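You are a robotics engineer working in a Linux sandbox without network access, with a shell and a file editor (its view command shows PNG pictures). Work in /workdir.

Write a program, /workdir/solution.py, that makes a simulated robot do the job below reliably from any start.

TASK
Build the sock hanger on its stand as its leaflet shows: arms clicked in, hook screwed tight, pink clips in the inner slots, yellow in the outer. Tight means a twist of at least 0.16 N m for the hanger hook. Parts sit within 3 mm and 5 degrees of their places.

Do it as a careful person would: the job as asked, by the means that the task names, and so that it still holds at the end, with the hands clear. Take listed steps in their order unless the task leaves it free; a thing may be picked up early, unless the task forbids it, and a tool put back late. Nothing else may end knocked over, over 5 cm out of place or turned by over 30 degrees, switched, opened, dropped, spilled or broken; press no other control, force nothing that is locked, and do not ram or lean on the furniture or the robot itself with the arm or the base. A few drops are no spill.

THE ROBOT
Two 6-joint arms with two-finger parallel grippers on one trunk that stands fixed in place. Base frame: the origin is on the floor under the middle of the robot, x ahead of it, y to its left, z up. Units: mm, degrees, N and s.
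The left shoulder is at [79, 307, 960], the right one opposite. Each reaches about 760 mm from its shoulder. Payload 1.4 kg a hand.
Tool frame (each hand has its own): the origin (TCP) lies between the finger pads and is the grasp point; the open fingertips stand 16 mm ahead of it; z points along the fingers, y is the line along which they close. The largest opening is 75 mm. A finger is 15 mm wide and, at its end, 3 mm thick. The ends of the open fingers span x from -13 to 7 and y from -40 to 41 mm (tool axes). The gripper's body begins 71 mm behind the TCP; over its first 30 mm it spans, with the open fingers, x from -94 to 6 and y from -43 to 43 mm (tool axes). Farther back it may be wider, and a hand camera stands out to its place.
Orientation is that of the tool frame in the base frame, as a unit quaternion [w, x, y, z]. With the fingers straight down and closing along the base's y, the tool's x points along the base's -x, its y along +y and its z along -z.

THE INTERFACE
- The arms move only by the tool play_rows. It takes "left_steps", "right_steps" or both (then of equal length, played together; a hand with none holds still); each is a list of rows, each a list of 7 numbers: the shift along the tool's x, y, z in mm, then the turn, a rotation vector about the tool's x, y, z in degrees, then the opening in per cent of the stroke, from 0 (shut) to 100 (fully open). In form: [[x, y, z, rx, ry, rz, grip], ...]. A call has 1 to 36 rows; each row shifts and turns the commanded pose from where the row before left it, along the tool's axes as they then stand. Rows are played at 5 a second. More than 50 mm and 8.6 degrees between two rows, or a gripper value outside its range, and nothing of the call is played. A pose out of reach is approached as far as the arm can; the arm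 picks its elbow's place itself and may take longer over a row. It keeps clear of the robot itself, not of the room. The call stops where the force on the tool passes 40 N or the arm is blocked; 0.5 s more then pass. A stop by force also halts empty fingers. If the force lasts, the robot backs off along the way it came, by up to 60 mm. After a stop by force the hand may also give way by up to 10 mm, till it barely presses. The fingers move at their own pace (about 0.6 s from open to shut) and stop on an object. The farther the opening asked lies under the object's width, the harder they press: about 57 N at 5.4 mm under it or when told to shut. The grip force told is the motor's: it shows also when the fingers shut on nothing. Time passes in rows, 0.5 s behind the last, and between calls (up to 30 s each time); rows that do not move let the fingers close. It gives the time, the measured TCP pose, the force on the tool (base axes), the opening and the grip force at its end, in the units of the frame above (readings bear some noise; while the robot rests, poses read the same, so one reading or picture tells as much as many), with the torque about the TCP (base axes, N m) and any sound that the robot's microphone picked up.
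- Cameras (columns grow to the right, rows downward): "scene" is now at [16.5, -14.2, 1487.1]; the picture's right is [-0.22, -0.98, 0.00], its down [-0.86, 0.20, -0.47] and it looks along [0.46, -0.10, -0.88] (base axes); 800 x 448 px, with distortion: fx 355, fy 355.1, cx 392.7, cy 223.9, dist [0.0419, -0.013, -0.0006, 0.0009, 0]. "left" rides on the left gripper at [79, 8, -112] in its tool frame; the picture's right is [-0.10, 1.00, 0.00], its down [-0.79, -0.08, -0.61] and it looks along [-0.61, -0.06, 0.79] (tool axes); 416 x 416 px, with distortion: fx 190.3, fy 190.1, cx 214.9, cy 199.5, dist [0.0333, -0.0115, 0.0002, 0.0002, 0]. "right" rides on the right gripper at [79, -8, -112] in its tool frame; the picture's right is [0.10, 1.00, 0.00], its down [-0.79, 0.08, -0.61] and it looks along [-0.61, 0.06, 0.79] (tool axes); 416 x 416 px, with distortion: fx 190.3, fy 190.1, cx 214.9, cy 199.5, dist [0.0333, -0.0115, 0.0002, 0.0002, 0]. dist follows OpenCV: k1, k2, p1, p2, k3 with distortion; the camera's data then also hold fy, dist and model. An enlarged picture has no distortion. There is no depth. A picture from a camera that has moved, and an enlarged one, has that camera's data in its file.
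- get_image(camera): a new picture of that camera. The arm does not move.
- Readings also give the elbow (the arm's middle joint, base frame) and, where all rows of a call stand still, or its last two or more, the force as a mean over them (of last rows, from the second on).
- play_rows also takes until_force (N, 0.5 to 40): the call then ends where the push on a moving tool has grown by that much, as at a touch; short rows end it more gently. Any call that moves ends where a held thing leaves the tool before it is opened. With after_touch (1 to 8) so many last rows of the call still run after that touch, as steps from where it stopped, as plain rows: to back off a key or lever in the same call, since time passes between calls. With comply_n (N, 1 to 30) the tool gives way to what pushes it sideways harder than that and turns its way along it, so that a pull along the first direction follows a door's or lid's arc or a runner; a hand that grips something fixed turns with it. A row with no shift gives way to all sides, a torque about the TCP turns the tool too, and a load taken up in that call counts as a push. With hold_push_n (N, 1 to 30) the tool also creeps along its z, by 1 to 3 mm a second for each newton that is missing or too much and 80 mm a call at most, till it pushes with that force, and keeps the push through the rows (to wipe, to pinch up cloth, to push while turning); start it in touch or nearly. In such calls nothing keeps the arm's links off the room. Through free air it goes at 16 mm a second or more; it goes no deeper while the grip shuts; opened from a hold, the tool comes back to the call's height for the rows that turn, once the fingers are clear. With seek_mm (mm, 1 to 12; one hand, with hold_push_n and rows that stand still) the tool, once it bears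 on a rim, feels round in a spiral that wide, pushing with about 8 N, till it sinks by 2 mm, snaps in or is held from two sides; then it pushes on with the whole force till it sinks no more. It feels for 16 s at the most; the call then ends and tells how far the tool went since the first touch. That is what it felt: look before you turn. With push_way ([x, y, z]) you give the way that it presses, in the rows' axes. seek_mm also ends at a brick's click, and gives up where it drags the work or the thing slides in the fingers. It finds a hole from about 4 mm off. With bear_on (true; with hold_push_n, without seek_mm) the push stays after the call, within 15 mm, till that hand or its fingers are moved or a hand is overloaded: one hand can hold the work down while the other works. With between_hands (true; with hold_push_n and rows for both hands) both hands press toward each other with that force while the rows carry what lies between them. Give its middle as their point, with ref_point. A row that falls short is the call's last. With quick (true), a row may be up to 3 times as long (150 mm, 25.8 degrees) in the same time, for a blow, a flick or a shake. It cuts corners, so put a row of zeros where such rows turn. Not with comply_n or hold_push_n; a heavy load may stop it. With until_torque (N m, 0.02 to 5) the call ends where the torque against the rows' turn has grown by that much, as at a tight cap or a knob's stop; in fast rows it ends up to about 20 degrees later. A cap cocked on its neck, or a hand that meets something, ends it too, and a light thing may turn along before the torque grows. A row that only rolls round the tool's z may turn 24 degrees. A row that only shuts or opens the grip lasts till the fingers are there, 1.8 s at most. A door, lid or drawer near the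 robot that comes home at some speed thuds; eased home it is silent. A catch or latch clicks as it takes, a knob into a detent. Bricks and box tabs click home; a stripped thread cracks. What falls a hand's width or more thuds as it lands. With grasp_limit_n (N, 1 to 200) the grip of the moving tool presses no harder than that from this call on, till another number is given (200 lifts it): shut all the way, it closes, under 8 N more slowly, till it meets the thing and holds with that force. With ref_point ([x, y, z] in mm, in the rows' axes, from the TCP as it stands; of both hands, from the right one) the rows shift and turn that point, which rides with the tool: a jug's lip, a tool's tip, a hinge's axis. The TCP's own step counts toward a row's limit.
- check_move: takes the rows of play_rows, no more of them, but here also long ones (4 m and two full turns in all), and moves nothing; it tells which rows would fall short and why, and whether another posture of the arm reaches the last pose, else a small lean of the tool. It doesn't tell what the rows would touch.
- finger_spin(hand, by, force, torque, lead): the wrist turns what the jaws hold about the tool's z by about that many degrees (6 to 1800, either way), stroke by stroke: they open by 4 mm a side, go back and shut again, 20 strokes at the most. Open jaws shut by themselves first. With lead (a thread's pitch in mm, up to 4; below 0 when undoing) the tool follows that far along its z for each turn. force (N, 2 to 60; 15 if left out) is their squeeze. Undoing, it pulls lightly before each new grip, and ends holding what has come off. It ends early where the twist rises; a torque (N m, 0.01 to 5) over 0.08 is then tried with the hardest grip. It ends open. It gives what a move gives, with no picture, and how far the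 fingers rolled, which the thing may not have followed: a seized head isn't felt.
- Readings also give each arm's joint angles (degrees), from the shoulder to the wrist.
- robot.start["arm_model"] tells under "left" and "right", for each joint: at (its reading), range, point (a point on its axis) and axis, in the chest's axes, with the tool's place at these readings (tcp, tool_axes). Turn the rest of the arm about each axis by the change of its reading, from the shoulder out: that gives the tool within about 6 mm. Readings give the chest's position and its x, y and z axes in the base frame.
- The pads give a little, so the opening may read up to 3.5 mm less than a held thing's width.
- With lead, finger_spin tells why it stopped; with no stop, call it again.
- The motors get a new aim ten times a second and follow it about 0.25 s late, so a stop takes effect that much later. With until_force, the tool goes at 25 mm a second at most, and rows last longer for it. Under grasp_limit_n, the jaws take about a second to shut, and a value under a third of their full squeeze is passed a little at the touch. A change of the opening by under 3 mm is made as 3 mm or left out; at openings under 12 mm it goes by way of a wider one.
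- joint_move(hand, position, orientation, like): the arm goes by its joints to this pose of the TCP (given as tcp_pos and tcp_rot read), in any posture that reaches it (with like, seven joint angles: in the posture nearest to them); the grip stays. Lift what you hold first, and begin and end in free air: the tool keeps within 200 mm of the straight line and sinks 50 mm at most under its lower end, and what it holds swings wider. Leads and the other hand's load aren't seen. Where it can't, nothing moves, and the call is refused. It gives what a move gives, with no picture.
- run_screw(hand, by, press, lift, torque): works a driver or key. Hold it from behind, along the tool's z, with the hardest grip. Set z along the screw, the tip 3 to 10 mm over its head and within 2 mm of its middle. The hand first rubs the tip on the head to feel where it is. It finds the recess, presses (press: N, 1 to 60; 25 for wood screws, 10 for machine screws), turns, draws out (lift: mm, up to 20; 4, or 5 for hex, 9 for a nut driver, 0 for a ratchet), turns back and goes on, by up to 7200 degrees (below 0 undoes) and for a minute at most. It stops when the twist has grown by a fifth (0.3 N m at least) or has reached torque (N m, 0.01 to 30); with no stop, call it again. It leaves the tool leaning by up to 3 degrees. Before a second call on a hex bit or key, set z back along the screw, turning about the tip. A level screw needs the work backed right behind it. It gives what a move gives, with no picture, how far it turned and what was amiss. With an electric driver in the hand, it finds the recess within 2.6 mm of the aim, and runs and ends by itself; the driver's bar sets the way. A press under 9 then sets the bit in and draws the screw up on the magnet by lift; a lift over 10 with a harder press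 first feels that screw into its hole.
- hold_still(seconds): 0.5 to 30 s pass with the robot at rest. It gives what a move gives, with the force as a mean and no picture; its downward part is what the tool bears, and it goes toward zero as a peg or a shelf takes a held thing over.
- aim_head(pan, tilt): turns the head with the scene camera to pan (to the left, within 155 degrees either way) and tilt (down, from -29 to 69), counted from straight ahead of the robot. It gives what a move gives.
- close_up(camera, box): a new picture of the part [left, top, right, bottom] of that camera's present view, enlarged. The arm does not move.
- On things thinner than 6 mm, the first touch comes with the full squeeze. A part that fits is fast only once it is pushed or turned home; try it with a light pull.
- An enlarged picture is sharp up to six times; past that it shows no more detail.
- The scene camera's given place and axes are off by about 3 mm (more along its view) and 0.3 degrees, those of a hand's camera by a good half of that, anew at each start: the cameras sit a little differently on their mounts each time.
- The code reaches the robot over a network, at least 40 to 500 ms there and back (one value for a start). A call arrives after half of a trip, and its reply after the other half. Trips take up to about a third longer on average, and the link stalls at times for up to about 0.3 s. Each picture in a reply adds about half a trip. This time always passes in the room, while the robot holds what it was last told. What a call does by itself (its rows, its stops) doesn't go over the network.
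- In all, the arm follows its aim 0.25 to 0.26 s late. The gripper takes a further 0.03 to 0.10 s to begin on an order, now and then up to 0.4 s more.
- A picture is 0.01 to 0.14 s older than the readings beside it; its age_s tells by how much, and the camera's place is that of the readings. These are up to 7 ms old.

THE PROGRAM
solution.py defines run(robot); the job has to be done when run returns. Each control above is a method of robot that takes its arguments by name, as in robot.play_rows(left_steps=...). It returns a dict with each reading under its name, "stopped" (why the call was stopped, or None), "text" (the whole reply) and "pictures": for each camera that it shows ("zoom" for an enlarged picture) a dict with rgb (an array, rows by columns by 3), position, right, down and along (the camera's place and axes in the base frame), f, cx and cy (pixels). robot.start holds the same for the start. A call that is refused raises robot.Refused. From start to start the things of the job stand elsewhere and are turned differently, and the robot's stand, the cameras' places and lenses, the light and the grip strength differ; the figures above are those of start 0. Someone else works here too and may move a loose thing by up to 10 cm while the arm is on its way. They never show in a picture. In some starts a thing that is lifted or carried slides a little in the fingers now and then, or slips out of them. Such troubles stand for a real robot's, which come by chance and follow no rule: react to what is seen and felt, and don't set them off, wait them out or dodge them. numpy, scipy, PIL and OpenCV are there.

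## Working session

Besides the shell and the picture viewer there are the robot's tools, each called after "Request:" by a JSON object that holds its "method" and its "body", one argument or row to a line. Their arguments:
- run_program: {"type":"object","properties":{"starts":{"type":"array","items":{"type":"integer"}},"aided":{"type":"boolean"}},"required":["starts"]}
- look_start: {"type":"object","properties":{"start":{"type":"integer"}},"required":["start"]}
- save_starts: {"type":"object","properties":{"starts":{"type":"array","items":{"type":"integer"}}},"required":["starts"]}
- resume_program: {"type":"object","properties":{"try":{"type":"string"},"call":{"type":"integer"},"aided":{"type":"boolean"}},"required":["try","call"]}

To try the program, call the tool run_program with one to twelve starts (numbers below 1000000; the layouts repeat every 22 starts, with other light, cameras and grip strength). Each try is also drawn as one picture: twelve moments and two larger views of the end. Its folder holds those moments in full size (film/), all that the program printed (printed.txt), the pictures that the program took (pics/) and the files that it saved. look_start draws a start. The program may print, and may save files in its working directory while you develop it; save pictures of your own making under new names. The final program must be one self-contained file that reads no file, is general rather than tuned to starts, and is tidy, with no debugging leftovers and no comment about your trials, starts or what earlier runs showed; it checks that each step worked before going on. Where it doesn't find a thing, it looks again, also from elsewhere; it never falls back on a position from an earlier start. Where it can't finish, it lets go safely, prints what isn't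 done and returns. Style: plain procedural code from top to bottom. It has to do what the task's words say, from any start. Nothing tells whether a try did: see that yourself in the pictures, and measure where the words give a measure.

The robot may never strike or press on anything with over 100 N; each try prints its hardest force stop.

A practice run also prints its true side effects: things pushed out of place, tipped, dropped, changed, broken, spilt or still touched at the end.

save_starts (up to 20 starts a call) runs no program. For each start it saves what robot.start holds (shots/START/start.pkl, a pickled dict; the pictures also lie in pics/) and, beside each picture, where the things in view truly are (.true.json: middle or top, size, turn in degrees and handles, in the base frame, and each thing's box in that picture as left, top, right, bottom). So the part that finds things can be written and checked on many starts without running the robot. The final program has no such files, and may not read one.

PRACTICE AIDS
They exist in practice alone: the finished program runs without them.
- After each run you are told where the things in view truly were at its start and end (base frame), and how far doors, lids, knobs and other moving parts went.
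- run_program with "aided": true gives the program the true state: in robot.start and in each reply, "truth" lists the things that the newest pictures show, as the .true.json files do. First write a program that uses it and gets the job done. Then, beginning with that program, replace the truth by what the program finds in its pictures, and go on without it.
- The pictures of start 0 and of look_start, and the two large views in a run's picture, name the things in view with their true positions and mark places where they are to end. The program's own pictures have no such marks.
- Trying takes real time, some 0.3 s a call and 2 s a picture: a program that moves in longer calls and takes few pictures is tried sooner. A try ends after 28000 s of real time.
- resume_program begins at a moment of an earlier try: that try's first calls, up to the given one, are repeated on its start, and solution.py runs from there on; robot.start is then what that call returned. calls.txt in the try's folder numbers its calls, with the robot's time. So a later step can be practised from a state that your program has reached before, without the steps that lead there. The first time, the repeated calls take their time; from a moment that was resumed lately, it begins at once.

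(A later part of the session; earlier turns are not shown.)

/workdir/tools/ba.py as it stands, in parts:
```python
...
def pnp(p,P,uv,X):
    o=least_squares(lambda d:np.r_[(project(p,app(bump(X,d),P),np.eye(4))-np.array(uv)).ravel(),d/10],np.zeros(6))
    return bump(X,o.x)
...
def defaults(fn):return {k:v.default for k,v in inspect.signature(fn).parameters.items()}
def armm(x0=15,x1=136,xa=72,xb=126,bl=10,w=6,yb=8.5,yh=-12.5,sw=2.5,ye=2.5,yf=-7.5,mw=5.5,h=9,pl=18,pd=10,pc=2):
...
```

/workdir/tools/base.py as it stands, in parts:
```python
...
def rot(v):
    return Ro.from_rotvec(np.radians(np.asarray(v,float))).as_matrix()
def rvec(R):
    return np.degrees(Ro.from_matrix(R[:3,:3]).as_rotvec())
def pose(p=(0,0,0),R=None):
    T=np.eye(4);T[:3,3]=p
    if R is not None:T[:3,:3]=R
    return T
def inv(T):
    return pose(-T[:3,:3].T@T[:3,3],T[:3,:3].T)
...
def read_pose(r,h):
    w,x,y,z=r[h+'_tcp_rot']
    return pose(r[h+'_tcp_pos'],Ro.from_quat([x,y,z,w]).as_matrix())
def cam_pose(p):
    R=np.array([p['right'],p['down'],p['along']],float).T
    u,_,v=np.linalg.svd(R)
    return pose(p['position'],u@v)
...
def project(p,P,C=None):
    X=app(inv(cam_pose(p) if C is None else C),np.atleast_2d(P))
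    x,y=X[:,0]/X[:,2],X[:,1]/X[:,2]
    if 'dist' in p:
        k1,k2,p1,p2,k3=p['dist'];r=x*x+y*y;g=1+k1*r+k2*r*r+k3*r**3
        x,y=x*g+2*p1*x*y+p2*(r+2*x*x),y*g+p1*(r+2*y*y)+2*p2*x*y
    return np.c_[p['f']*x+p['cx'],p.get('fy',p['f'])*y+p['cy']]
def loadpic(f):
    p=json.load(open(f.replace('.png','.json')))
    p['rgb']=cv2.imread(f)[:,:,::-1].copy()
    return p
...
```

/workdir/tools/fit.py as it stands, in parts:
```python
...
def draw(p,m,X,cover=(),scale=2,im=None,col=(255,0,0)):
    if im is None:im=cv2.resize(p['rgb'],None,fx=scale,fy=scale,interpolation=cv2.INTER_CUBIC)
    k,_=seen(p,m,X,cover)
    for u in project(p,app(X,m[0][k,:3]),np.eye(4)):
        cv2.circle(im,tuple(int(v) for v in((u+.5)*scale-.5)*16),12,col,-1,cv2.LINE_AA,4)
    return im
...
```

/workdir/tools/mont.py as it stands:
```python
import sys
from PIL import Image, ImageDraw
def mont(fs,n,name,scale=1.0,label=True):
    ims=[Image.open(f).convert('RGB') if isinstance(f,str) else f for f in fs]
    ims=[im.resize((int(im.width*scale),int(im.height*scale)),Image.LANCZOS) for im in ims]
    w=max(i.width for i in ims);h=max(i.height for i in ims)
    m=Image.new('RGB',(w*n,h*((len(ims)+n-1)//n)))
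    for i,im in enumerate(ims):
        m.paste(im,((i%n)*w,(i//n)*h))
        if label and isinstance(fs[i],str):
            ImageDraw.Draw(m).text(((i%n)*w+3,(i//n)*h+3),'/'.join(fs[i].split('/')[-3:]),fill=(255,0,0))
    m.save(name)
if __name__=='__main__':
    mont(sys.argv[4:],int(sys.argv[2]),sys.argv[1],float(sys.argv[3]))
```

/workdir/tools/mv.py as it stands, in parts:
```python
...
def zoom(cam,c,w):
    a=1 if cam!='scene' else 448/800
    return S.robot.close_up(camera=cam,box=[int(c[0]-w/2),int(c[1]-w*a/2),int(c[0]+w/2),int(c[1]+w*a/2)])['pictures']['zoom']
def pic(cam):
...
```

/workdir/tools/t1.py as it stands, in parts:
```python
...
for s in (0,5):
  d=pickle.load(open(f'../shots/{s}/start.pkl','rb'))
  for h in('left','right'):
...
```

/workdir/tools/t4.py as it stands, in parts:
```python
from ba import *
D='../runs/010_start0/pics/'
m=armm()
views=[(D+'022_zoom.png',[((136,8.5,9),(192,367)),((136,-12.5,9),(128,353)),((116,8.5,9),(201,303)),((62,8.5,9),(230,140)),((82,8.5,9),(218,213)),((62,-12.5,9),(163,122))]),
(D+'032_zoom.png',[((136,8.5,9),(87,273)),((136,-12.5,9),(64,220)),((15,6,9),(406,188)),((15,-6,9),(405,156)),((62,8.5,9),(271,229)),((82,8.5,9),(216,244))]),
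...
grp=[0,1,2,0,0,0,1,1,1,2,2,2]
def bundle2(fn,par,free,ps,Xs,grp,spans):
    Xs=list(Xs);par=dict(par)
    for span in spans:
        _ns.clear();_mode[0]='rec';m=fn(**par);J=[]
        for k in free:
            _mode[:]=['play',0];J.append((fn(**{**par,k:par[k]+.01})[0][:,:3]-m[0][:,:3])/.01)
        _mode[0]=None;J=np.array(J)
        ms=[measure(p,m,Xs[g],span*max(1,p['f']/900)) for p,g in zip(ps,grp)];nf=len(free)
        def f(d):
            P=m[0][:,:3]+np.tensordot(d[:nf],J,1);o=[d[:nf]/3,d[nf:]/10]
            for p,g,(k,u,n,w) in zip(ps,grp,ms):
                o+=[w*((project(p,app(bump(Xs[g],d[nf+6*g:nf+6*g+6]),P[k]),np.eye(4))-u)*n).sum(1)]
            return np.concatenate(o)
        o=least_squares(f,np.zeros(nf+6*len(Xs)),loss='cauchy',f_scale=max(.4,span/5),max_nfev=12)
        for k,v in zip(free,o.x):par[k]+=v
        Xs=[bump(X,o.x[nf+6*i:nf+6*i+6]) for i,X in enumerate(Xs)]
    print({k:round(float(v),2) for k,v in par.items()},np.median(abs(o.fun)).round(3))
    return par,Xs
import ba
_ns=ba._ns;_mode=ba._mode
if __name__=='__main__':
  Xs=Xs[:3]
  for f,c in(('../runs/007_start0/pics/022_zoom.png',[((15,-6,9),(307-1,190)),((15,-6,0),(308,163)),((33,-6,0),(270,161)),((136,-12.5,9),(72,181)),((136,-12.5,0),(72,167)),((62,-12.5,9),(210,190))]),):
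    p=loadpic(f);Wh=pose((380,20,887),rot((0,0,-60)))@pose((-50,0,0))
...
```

View /tmp/a.png

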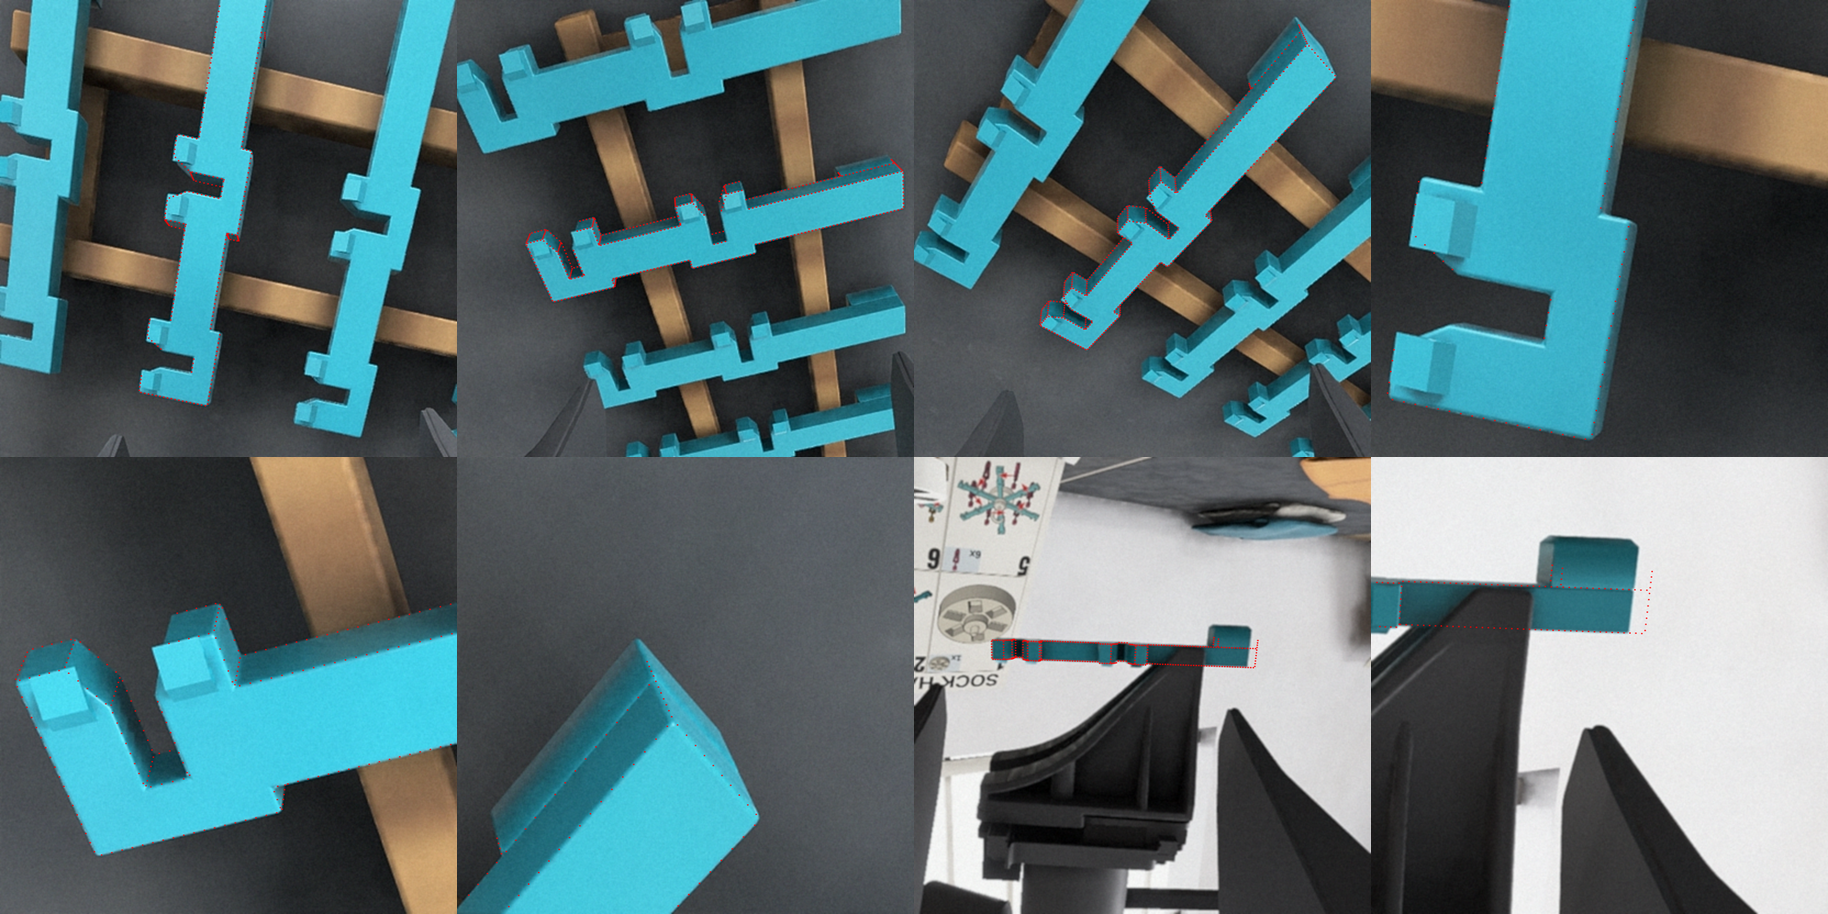

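View /tmp/b.png

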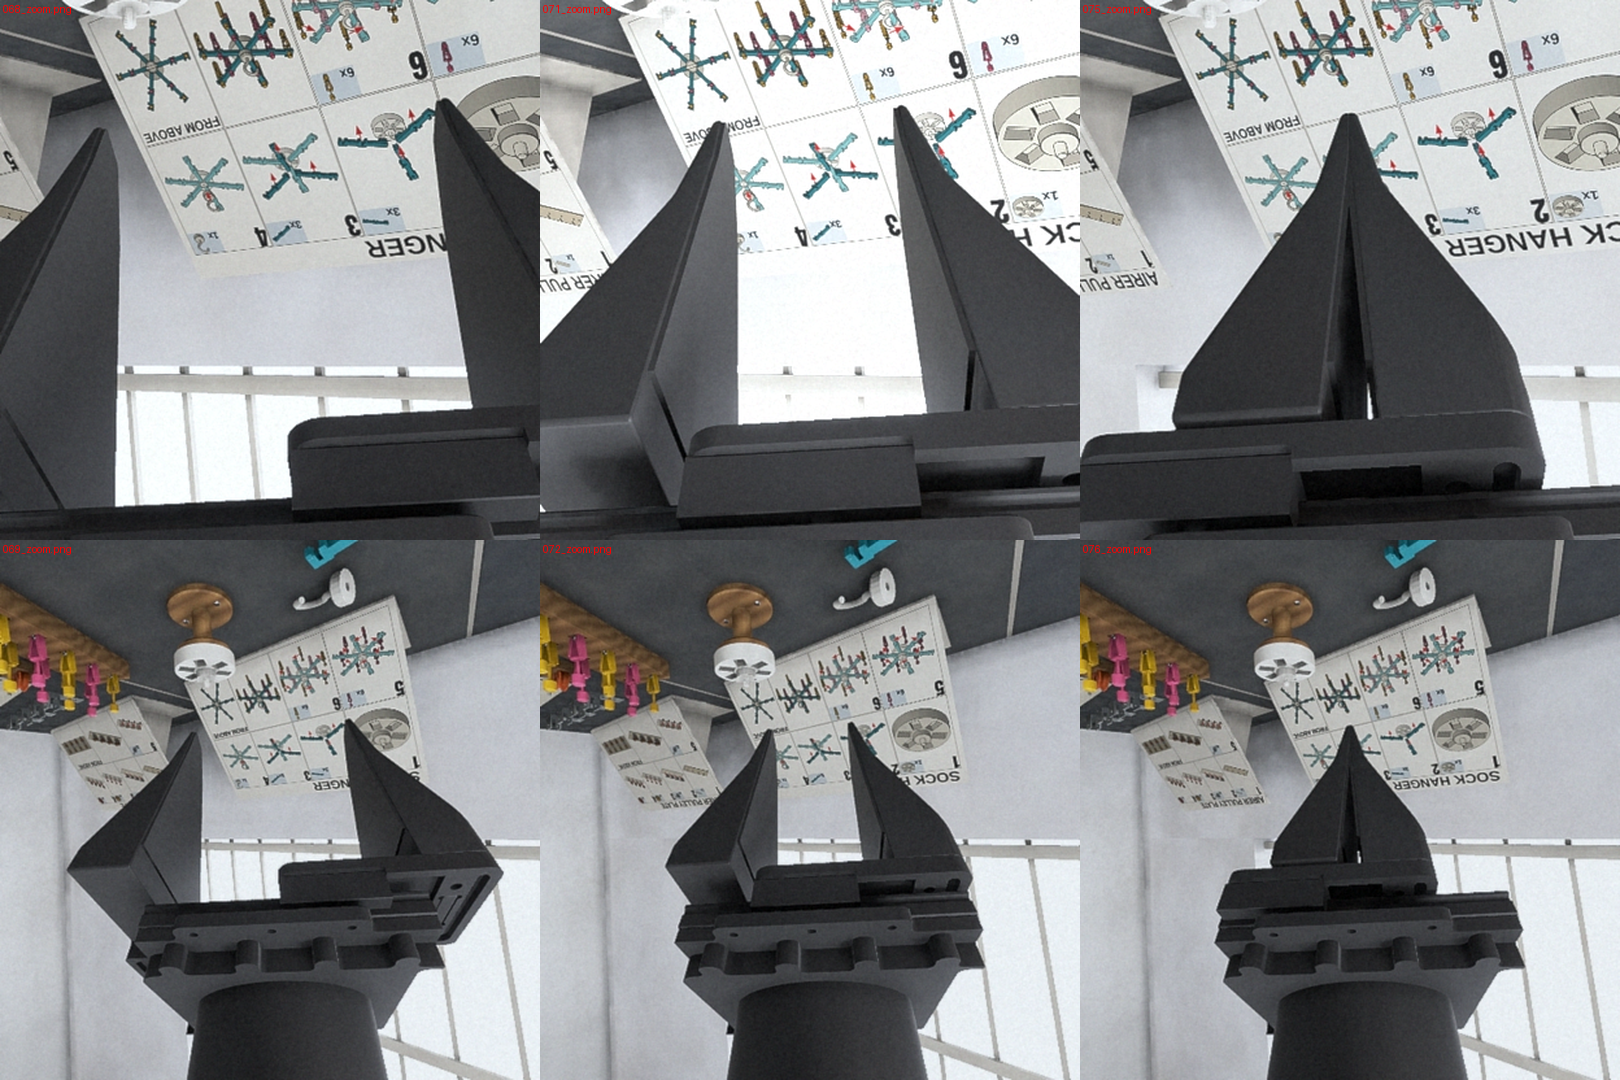

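```bash
cd /workdir/tools; sed -i 's/def armm(.*/def armm(x0=15,x1=136,xa=76,xb=125,bl=11,w=6,yb=9,yh=-12,sw=2.55,ye=2.55,yf=-7,mw=5.5,h=8.8,pl=18,pd=10.5,pc=1.5):/' ba.py
python3 - <<'EOF'
s=open('t4.py').read()
i=s.index('def bundle2');j=s.index('import ba\n')
open('ba.py','a').write(s[i:j])
EOF
cat > t5.py <<'EOF'
from ba import *
# peg
f='../runs/007_start0/pics/022_zoom.png';p=loadpic(f);p2=loadpic(f.replace('022','024'))
Wh=pose((380,20,887),rot((0,0,-60)))@pose((-50,0,0))
c=[((15,-6,9),(305.5,190)),((15,-6,0),(307,172)),((33,-6,0),(269,170)),((136,-12,9),(71,182)),((136,-12,0),(71,166)),((65,-12,9),(211,191))]
X=pnp(p,np.array([a for a,b in c],float),[b for a,b in c],inv(cam_pose(p))@Wh)
par,Xs=bundle2(armm,defaults(armm),['pl','pd','pc','h'],[p,p2],[X],[0,0],(4,3,2,2))
ims=[Image.fromarray(draw(p2,armm(**par),Xs[0]))]
# fingers: triangulate from the three openings
D='../runs/010_start0/pics/'
Kc=pose((79,8,-112),np.linalg.svd(np.array([[-.10,1,0],[-.79,-.08,-.61],[-.61,-.06,.79]]).T)[0]@np.linalg.svd(np.array([[-.10,1,0],[-.79,-.08,-.61],[-.61,-.06,.79]]).T)[2])
import pickle
for s in range(4):
  d=pickle.load(open(f'../shots/{s}/start.pkl','rb'))
  for h in('left','right'):
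    K=inv(read_pose(d,h))@cam_pose(d['pictures'][h]);print(s,h,K[:3,3],rvec(K),d['pictures'][h]['f'],d['pictures'][h]['cx'],d['pictures'][h]['cy'])
def tri(obs,sg):
    def f(P):return np.concatenate([project(loadpic(D+n+'_zoom.png'),[P[0],sg*(P[1]+o/2),P[2]],Kc)[0]-np.array(u)/1.3 for n,o,u in obs])
    o=least_squares(f,[0,0,0]);print(o.x,abs(o.fun).max().round(1))
tri([('068',74.8,(103,129)),('071',38,(179,122)),('075',0,(265,115))],-1)
tri([('068',74.8,(444,99)),('071',38,(361,106)),('075',0,(273,114))],1)
tri([('069',74.8,(68,330)),('072',38,(126,324)),('076',0,(191,320))],-1)
tri([('069',74.8,(133,325)),('072',38,(195,321))],-1)
tri([('071',38,(113,372)),('075',0,(247,362)),('069',74.8,(147,305))],-1)
tri([('068',74.8,(117,165)),('071',38,(193,157))],-1)
tri([('068',74.8,(117,500)),('069',74.8,(202,362))],-1)
tri([('068',74.8,(513,172)),('071',38,(418,182)),('075',0,(305,182))],1)
mont(ims+[Image.open('../runs/007_start0/pics/022_zoom.png').resize((832,832))],2,'/tmp/a.png',1)
EOF
python3 t5.py; cd ../runs; python3 /workdir/tools/mont.py /tmp/b.png 2 1.6 008_start0/pics/045_zoom.png 008_start0/pics/040_zoom.png
```

```text
{'x0': 15.0, 'x1': 136.0, 'xa': 76.0, 'xb': 125.0, 'bl': 11.0, 'w': 6.0, 'yb': 9.0, 'yh': -12.0, 'sw': 2.55, 'ye': 2.55, 'yf': -7.0, 'mw': 5.5, 'h': 9.34, 'pl': 17.59, 'pd': 9.53, 'pc': 1.97} 0.27
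0 left [  79.15    7.59 -112.88] [-28.42 -31.3   91.69] 190.3 214.9 199.5
0 right [  79.31   -7.67 -112.23] [-30.6  -27.72  80.94] 190.3 214.9 199.5
1 left [  79.37    7.07 -113.07] [-28.53 -31.32  91.69] 190.3 214.9 199.5
1 right [  79.35   -7.32 -112.31] [-30.55 -27.67  81.07] 190.3 214.9 199.5
2 left [  78.71    8.18 -112.93] [-28.4  -31.44  91.84] 190.3 214.9 199.5
2 right [  78.69   -8.21 -112.37] [-30.45 -27.73  81.11] 190.3 214.9 199.5
3 left [  78.97    7.25 -112.89] [-28.54 -31.29  91.73] 190.3 214.9 199.5
3 right [  79.26   -8.   -112.63] [-30.6  -27.62  81.09] 190.3 214.9 199.5
[ 5.68  0.62 15.67] 1.6
[ 7.21  1.7  13.06] 0.9
[  8.33  22.22 -62.31] 1.3
[  8.76   1.69 -62.79] 0.1
[  5.47   2.73 -53.31] 1.7
[-4.23 -0.43 15.66] 0.6
[-150.84   35.02   11.15] 1.7
[  8.22   8.   -16.45] 4.3
```

View /tmp/a.png

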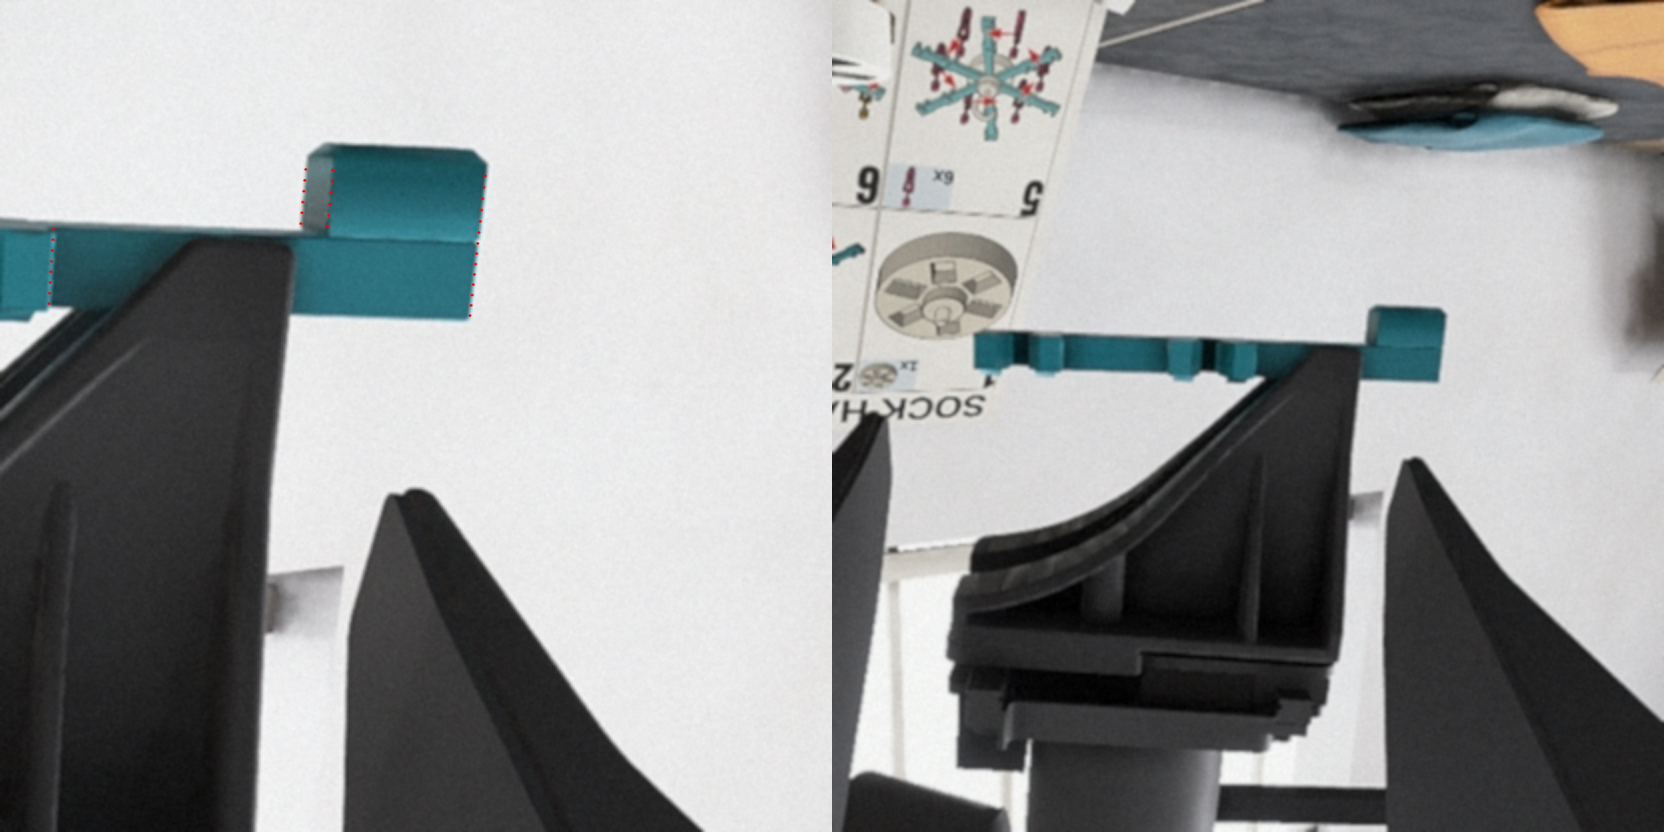

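View /tmp/b.png

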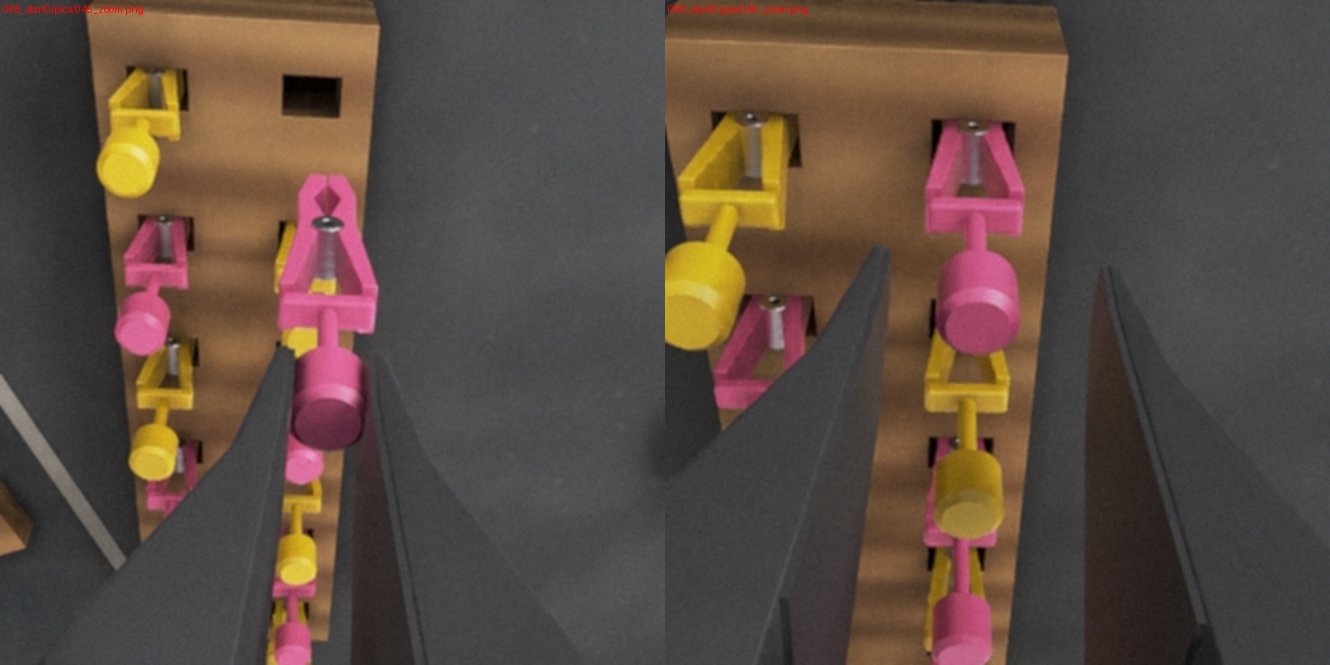

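```bash
cd /workdir; ls; ls tools runs; wc -l tools/*.py
```

```text
pics
runs
shots
solution.py
start0
tools
runs:
002_start1
004_start0
005_start0
006_start0
007_start0
008_start0
009_start0
010_start0

tools:
ba.py
base.py
e1.py
e2.py
e3.py
e4.py
e5.py
fit.py
hubs.pkl
kin0.py
mk.sh
mont.py
mv.py
t1.py
t2.py
t3.py
t4.py
t5.py
   74 tools/ba.py
   71 tools/base.py
   27 tools/e1.py
   41 tools/e2.py
   42 tools/e3.py
   16 tools/e4.py
   26 tools/e5.py
   84 tools/fit.py
   14 tools/kin0.py
   14 tools/mont.py
   42 tools/mv.py
   16 tools/t1.py
   25 tools/t2.py
   23 tools/t3.py
   43 tools/t4.py
   28 tools/t5.py
  586 total
```

```bash
cd /workdir/tools; cat base.py mv.py mk.sh
```

```text
import numpy as np, cv2, time, pickle, json
from scipy.spatial.transform import Rotation as Ro
from scipy.optimize import least_squares
np.set_printoptions(precision=2,suppress=True,linewidth=170)

def rot(v):
    return Ro.from_rotvec(np.radians(np.asarray(v,float))).as_matrix()
def rvec(R):
    return np.degrees(Ro.from_matrix(R[:3,:3]).as_rotvec())
def pose(p=(0,0,0),R=None):
    T=np.eye(4);T[:3,3]=p
    if R is not None:T[:3,:3]=R
    return T
def inv(T):
    return pose(-T[:3,:3].T@T[:3,3],T[:3,:3].T)
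def app(T,P):
    return np.asarray(P,float)@T[:3,:3].T+T[:3,3]
def unit(v):
    v=np.asarray(v,float);return v/np.linalg.norm(v)
def read_pose(r,h):
    w,x,y,z=r[h+'_tcp_rot']
    return pose(r[h+'_tcp_pos'],Ro.from_quat([x,y,z,w]).as_matrix())
def cam_pose(p):
    R=np.array([p['right'],p['down'],p['along']],float).T
    u,_,v=np.linalg.svd(R)
    return pose(p['position'],u@v)
def ray(p,u,v):
    K=np.array([[p['f'],0,p['cx']],[0,p.get('fy',p['f']),p['cy']],[0,0,1.]])
    x=cv2.undistortPoints(np.array([[[u,v]]],float),K,np.array(p.get('dist',[0]*5),float)).ravel()
    return cam_pose(p)[:3,:3]@np.array([x[0],x[1],1])
def onz(p,u,v,z):
    d=ray(p,u,v);o=np.array(p['position'],float)
    return o+d*(z-o[2])/d[2]
def project(p,P,C=None):
    X=app(inv(cam_pose(p) if C is None else C),np.atleast_2d(P))
    x,y=X[:,0]/X[:,2],X[:,1]/X[:,2]
    if 'dist' in p:
        k1,k2,p1,p2,k3=p['dist'];r=x*x+y*y;g=1+k1*r+k2*r*r+k3*r**3
        x,y=x*g+2*p1*x*y+p2*(r+2*x*x),y*g+p1*(r+2*y*y)+2*p2*x*y
    return np.c_[p['f']*x+p['cx'],p.get('fy',p['f'])*y+p['cy']]
def loadpic(f):
    p=json.load(open(f.replace('.png','.json')))
    p['rgb']=cv2.imread(f)[:,:,::-1].copy()
    return p
LO=np.array([-148,-88,2,-88,2,-118.]);HI=np.array([173,118,175,88,178,118.])
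def fk(h,q,frames=False):
    s=1 if h=='left' else -1
    T=pose((60,300*s,960),rot((0,0,-s*q[0])));F=[T]
    for p,v in(((20,0,0),(0,q[1],0)),((0,0,264),(0,q[2]-90,0)),((245,0,60),(0,q[3]-90,0)),((0,0,-74),(s*(q[4]-90),0,0)),((0,0,0),(0,0,s*q[5]))):
        T=T@pose(p,rot(v));F.append(T)
    T=T@pose((-44,0,-166.3),np.diag([-1.,1,-1]))
    return F+[T] if frames else T
def ik(h,T):
    s=1 if h=='left' else -1
    R=T[:3,:3]@np.diag([-1.,1,-1]);w=T[:3,3]-R@np.array([-44,0,-166.3])-np.array([60,300*s,960])
    a=np.arctan2(w[1],w[0]);M=rot((0,0,-np.degrees(a)))@R
    b=np.degrees(np.arcsin(-M[1,2]));g=np.degrees(np.arctan2(M[0,2],M[2,2]));c=np.degrees(np.arctan2(M[1,0],M[1,1]))
    x=np.hypot(w[0],w[1])-20+74*np.sin(np.radians(g));z=w[2]+74*np.cos(np.radians(g))
    d=np.hypot(x,z);L1,L2=264,np.hypot(245,60)
    if d>=L1+L2: return None
    bend=np.degrees(np.arccos((d*d-L1*L1-L2*L2)/(2*L1*L2)))
    q2=np.degrees(np.arctan2(x,z)-np.arccos((L1*L1+d*d-L2*L2)/(2*L1*d)))
    q3=bend+np.degrees(np.arctan2(60,245))
    return np.array([-s*np.degrees(a),q2,q3,g-q2-q3+180,90+s*b,s*c])
def margin(h,T):
    q=ik(h,T)
    if q is None: return -99
    return min(np.min(q-LO),np.min(HI-q),q[2]-14)
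def toolR(yaw,tilt):
    """fingers lean toward heading yaw by tilt; camera is on the side opposite to the heading"""
    return rot((0,0,yaw))@rot((0,-tilt,0))@np.diag([-1.,1,-1])

class S: pass
def init(robot):
    S.robot=robot;S.r=robot.start
    S.cmd={h:read_pose(robot.start,h) for h in('left','right')}
    S.grip={'left':100,'right':100}
def rows_to(A,B,step=40,turn=8,grip=100,n=None):
    D=inv(A)@B;v=rvec(D)
    n=n or max(1,int(np.ceil(max(np.linalg.norm(D[:3,3])/step,np.linalg.norm(v)/turn))))
    out=[];P=A
    for i in range(1,n+1):
        Q=A@pose(D[:3,3]*i/n,rot(v*i/n));d=inv(P)@Q;P=Q
        out.append([float(x) for x in(*d[:3,3],*rvec(d),grip)])
    return out
def show(h,tag=''):
    r=S.r;M=read_pose(r,h);d=inv(S.cmd[h])@M
    print(tag,h,'t',r['clock'],'pos',M[:3,3],'err',M[:3,3]-S.cmd[h][:3,3],rvec(M[:3,:3]@S.cmd[h][:3,:3].T),'F',r[h+'_wrist_force'],r[h+'_ft_torque'],'op',r[h+'_opening'],r[h+'_finger_force'],'q',r[h+'_joint angles'],r['stopped'] or '',extra(r))
def extra(r):
    return [l for l in r['text'].split('\n') if not l.startswith(('left_','right_','clock','chest','head','left joints','right joints'))]
def go(h,*Ts,step=40,turn=8,grip=None,n=None,wait=0,**kw):
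    if grip is not None:S.grip[h]=grip
    rows=[];A=S.cmd[h]
    for T in Ts:
        rows+=rows_to(A,T,step,turn,S.grip[h],n);A=T
    rows+=[[0,0,0,0,0,0,S.grip[h]]]*wait
    for i in range(0,len(rows),36):
        S.r=S.robot.play_rows(**{h+'_steps':rows[i:i+36]},**kw)
        if S.r['stopped'] or 'out of reach' in S.r['text']:
            S.cmd[h]=read_pose(S.r,h);return S.r
    S.cmd[h]=A
    return S.r
def up(T,dz,dx=0,dy=0):
    return pose((dx,dy,dz))@T
def zoom(cam,c,w):
    a=1 if cam!='scene' else 448/800
    return S.robot.close_up(camera=cam,box=[int(c[0]-w/2),int(c[1]-w*a/2),int(c[0]+w/2),int(c[1]+w*a/2)])['pictures']['zoom']
def pic(cam):
    return S.robot.get_image(camera=cam)['pictures'][cam]
def lookat(cam,P,w):
    p=pic(cam);c=project(p,P)[0]
    c=np.clip(c,w/2,(416 if cam!='scene' else 800)-w/2)
    return zoom(cam,c,w)
#!/bin/bash
cd /workdir/tools; cat base.py mv.py "$@" > ../solution.py
```

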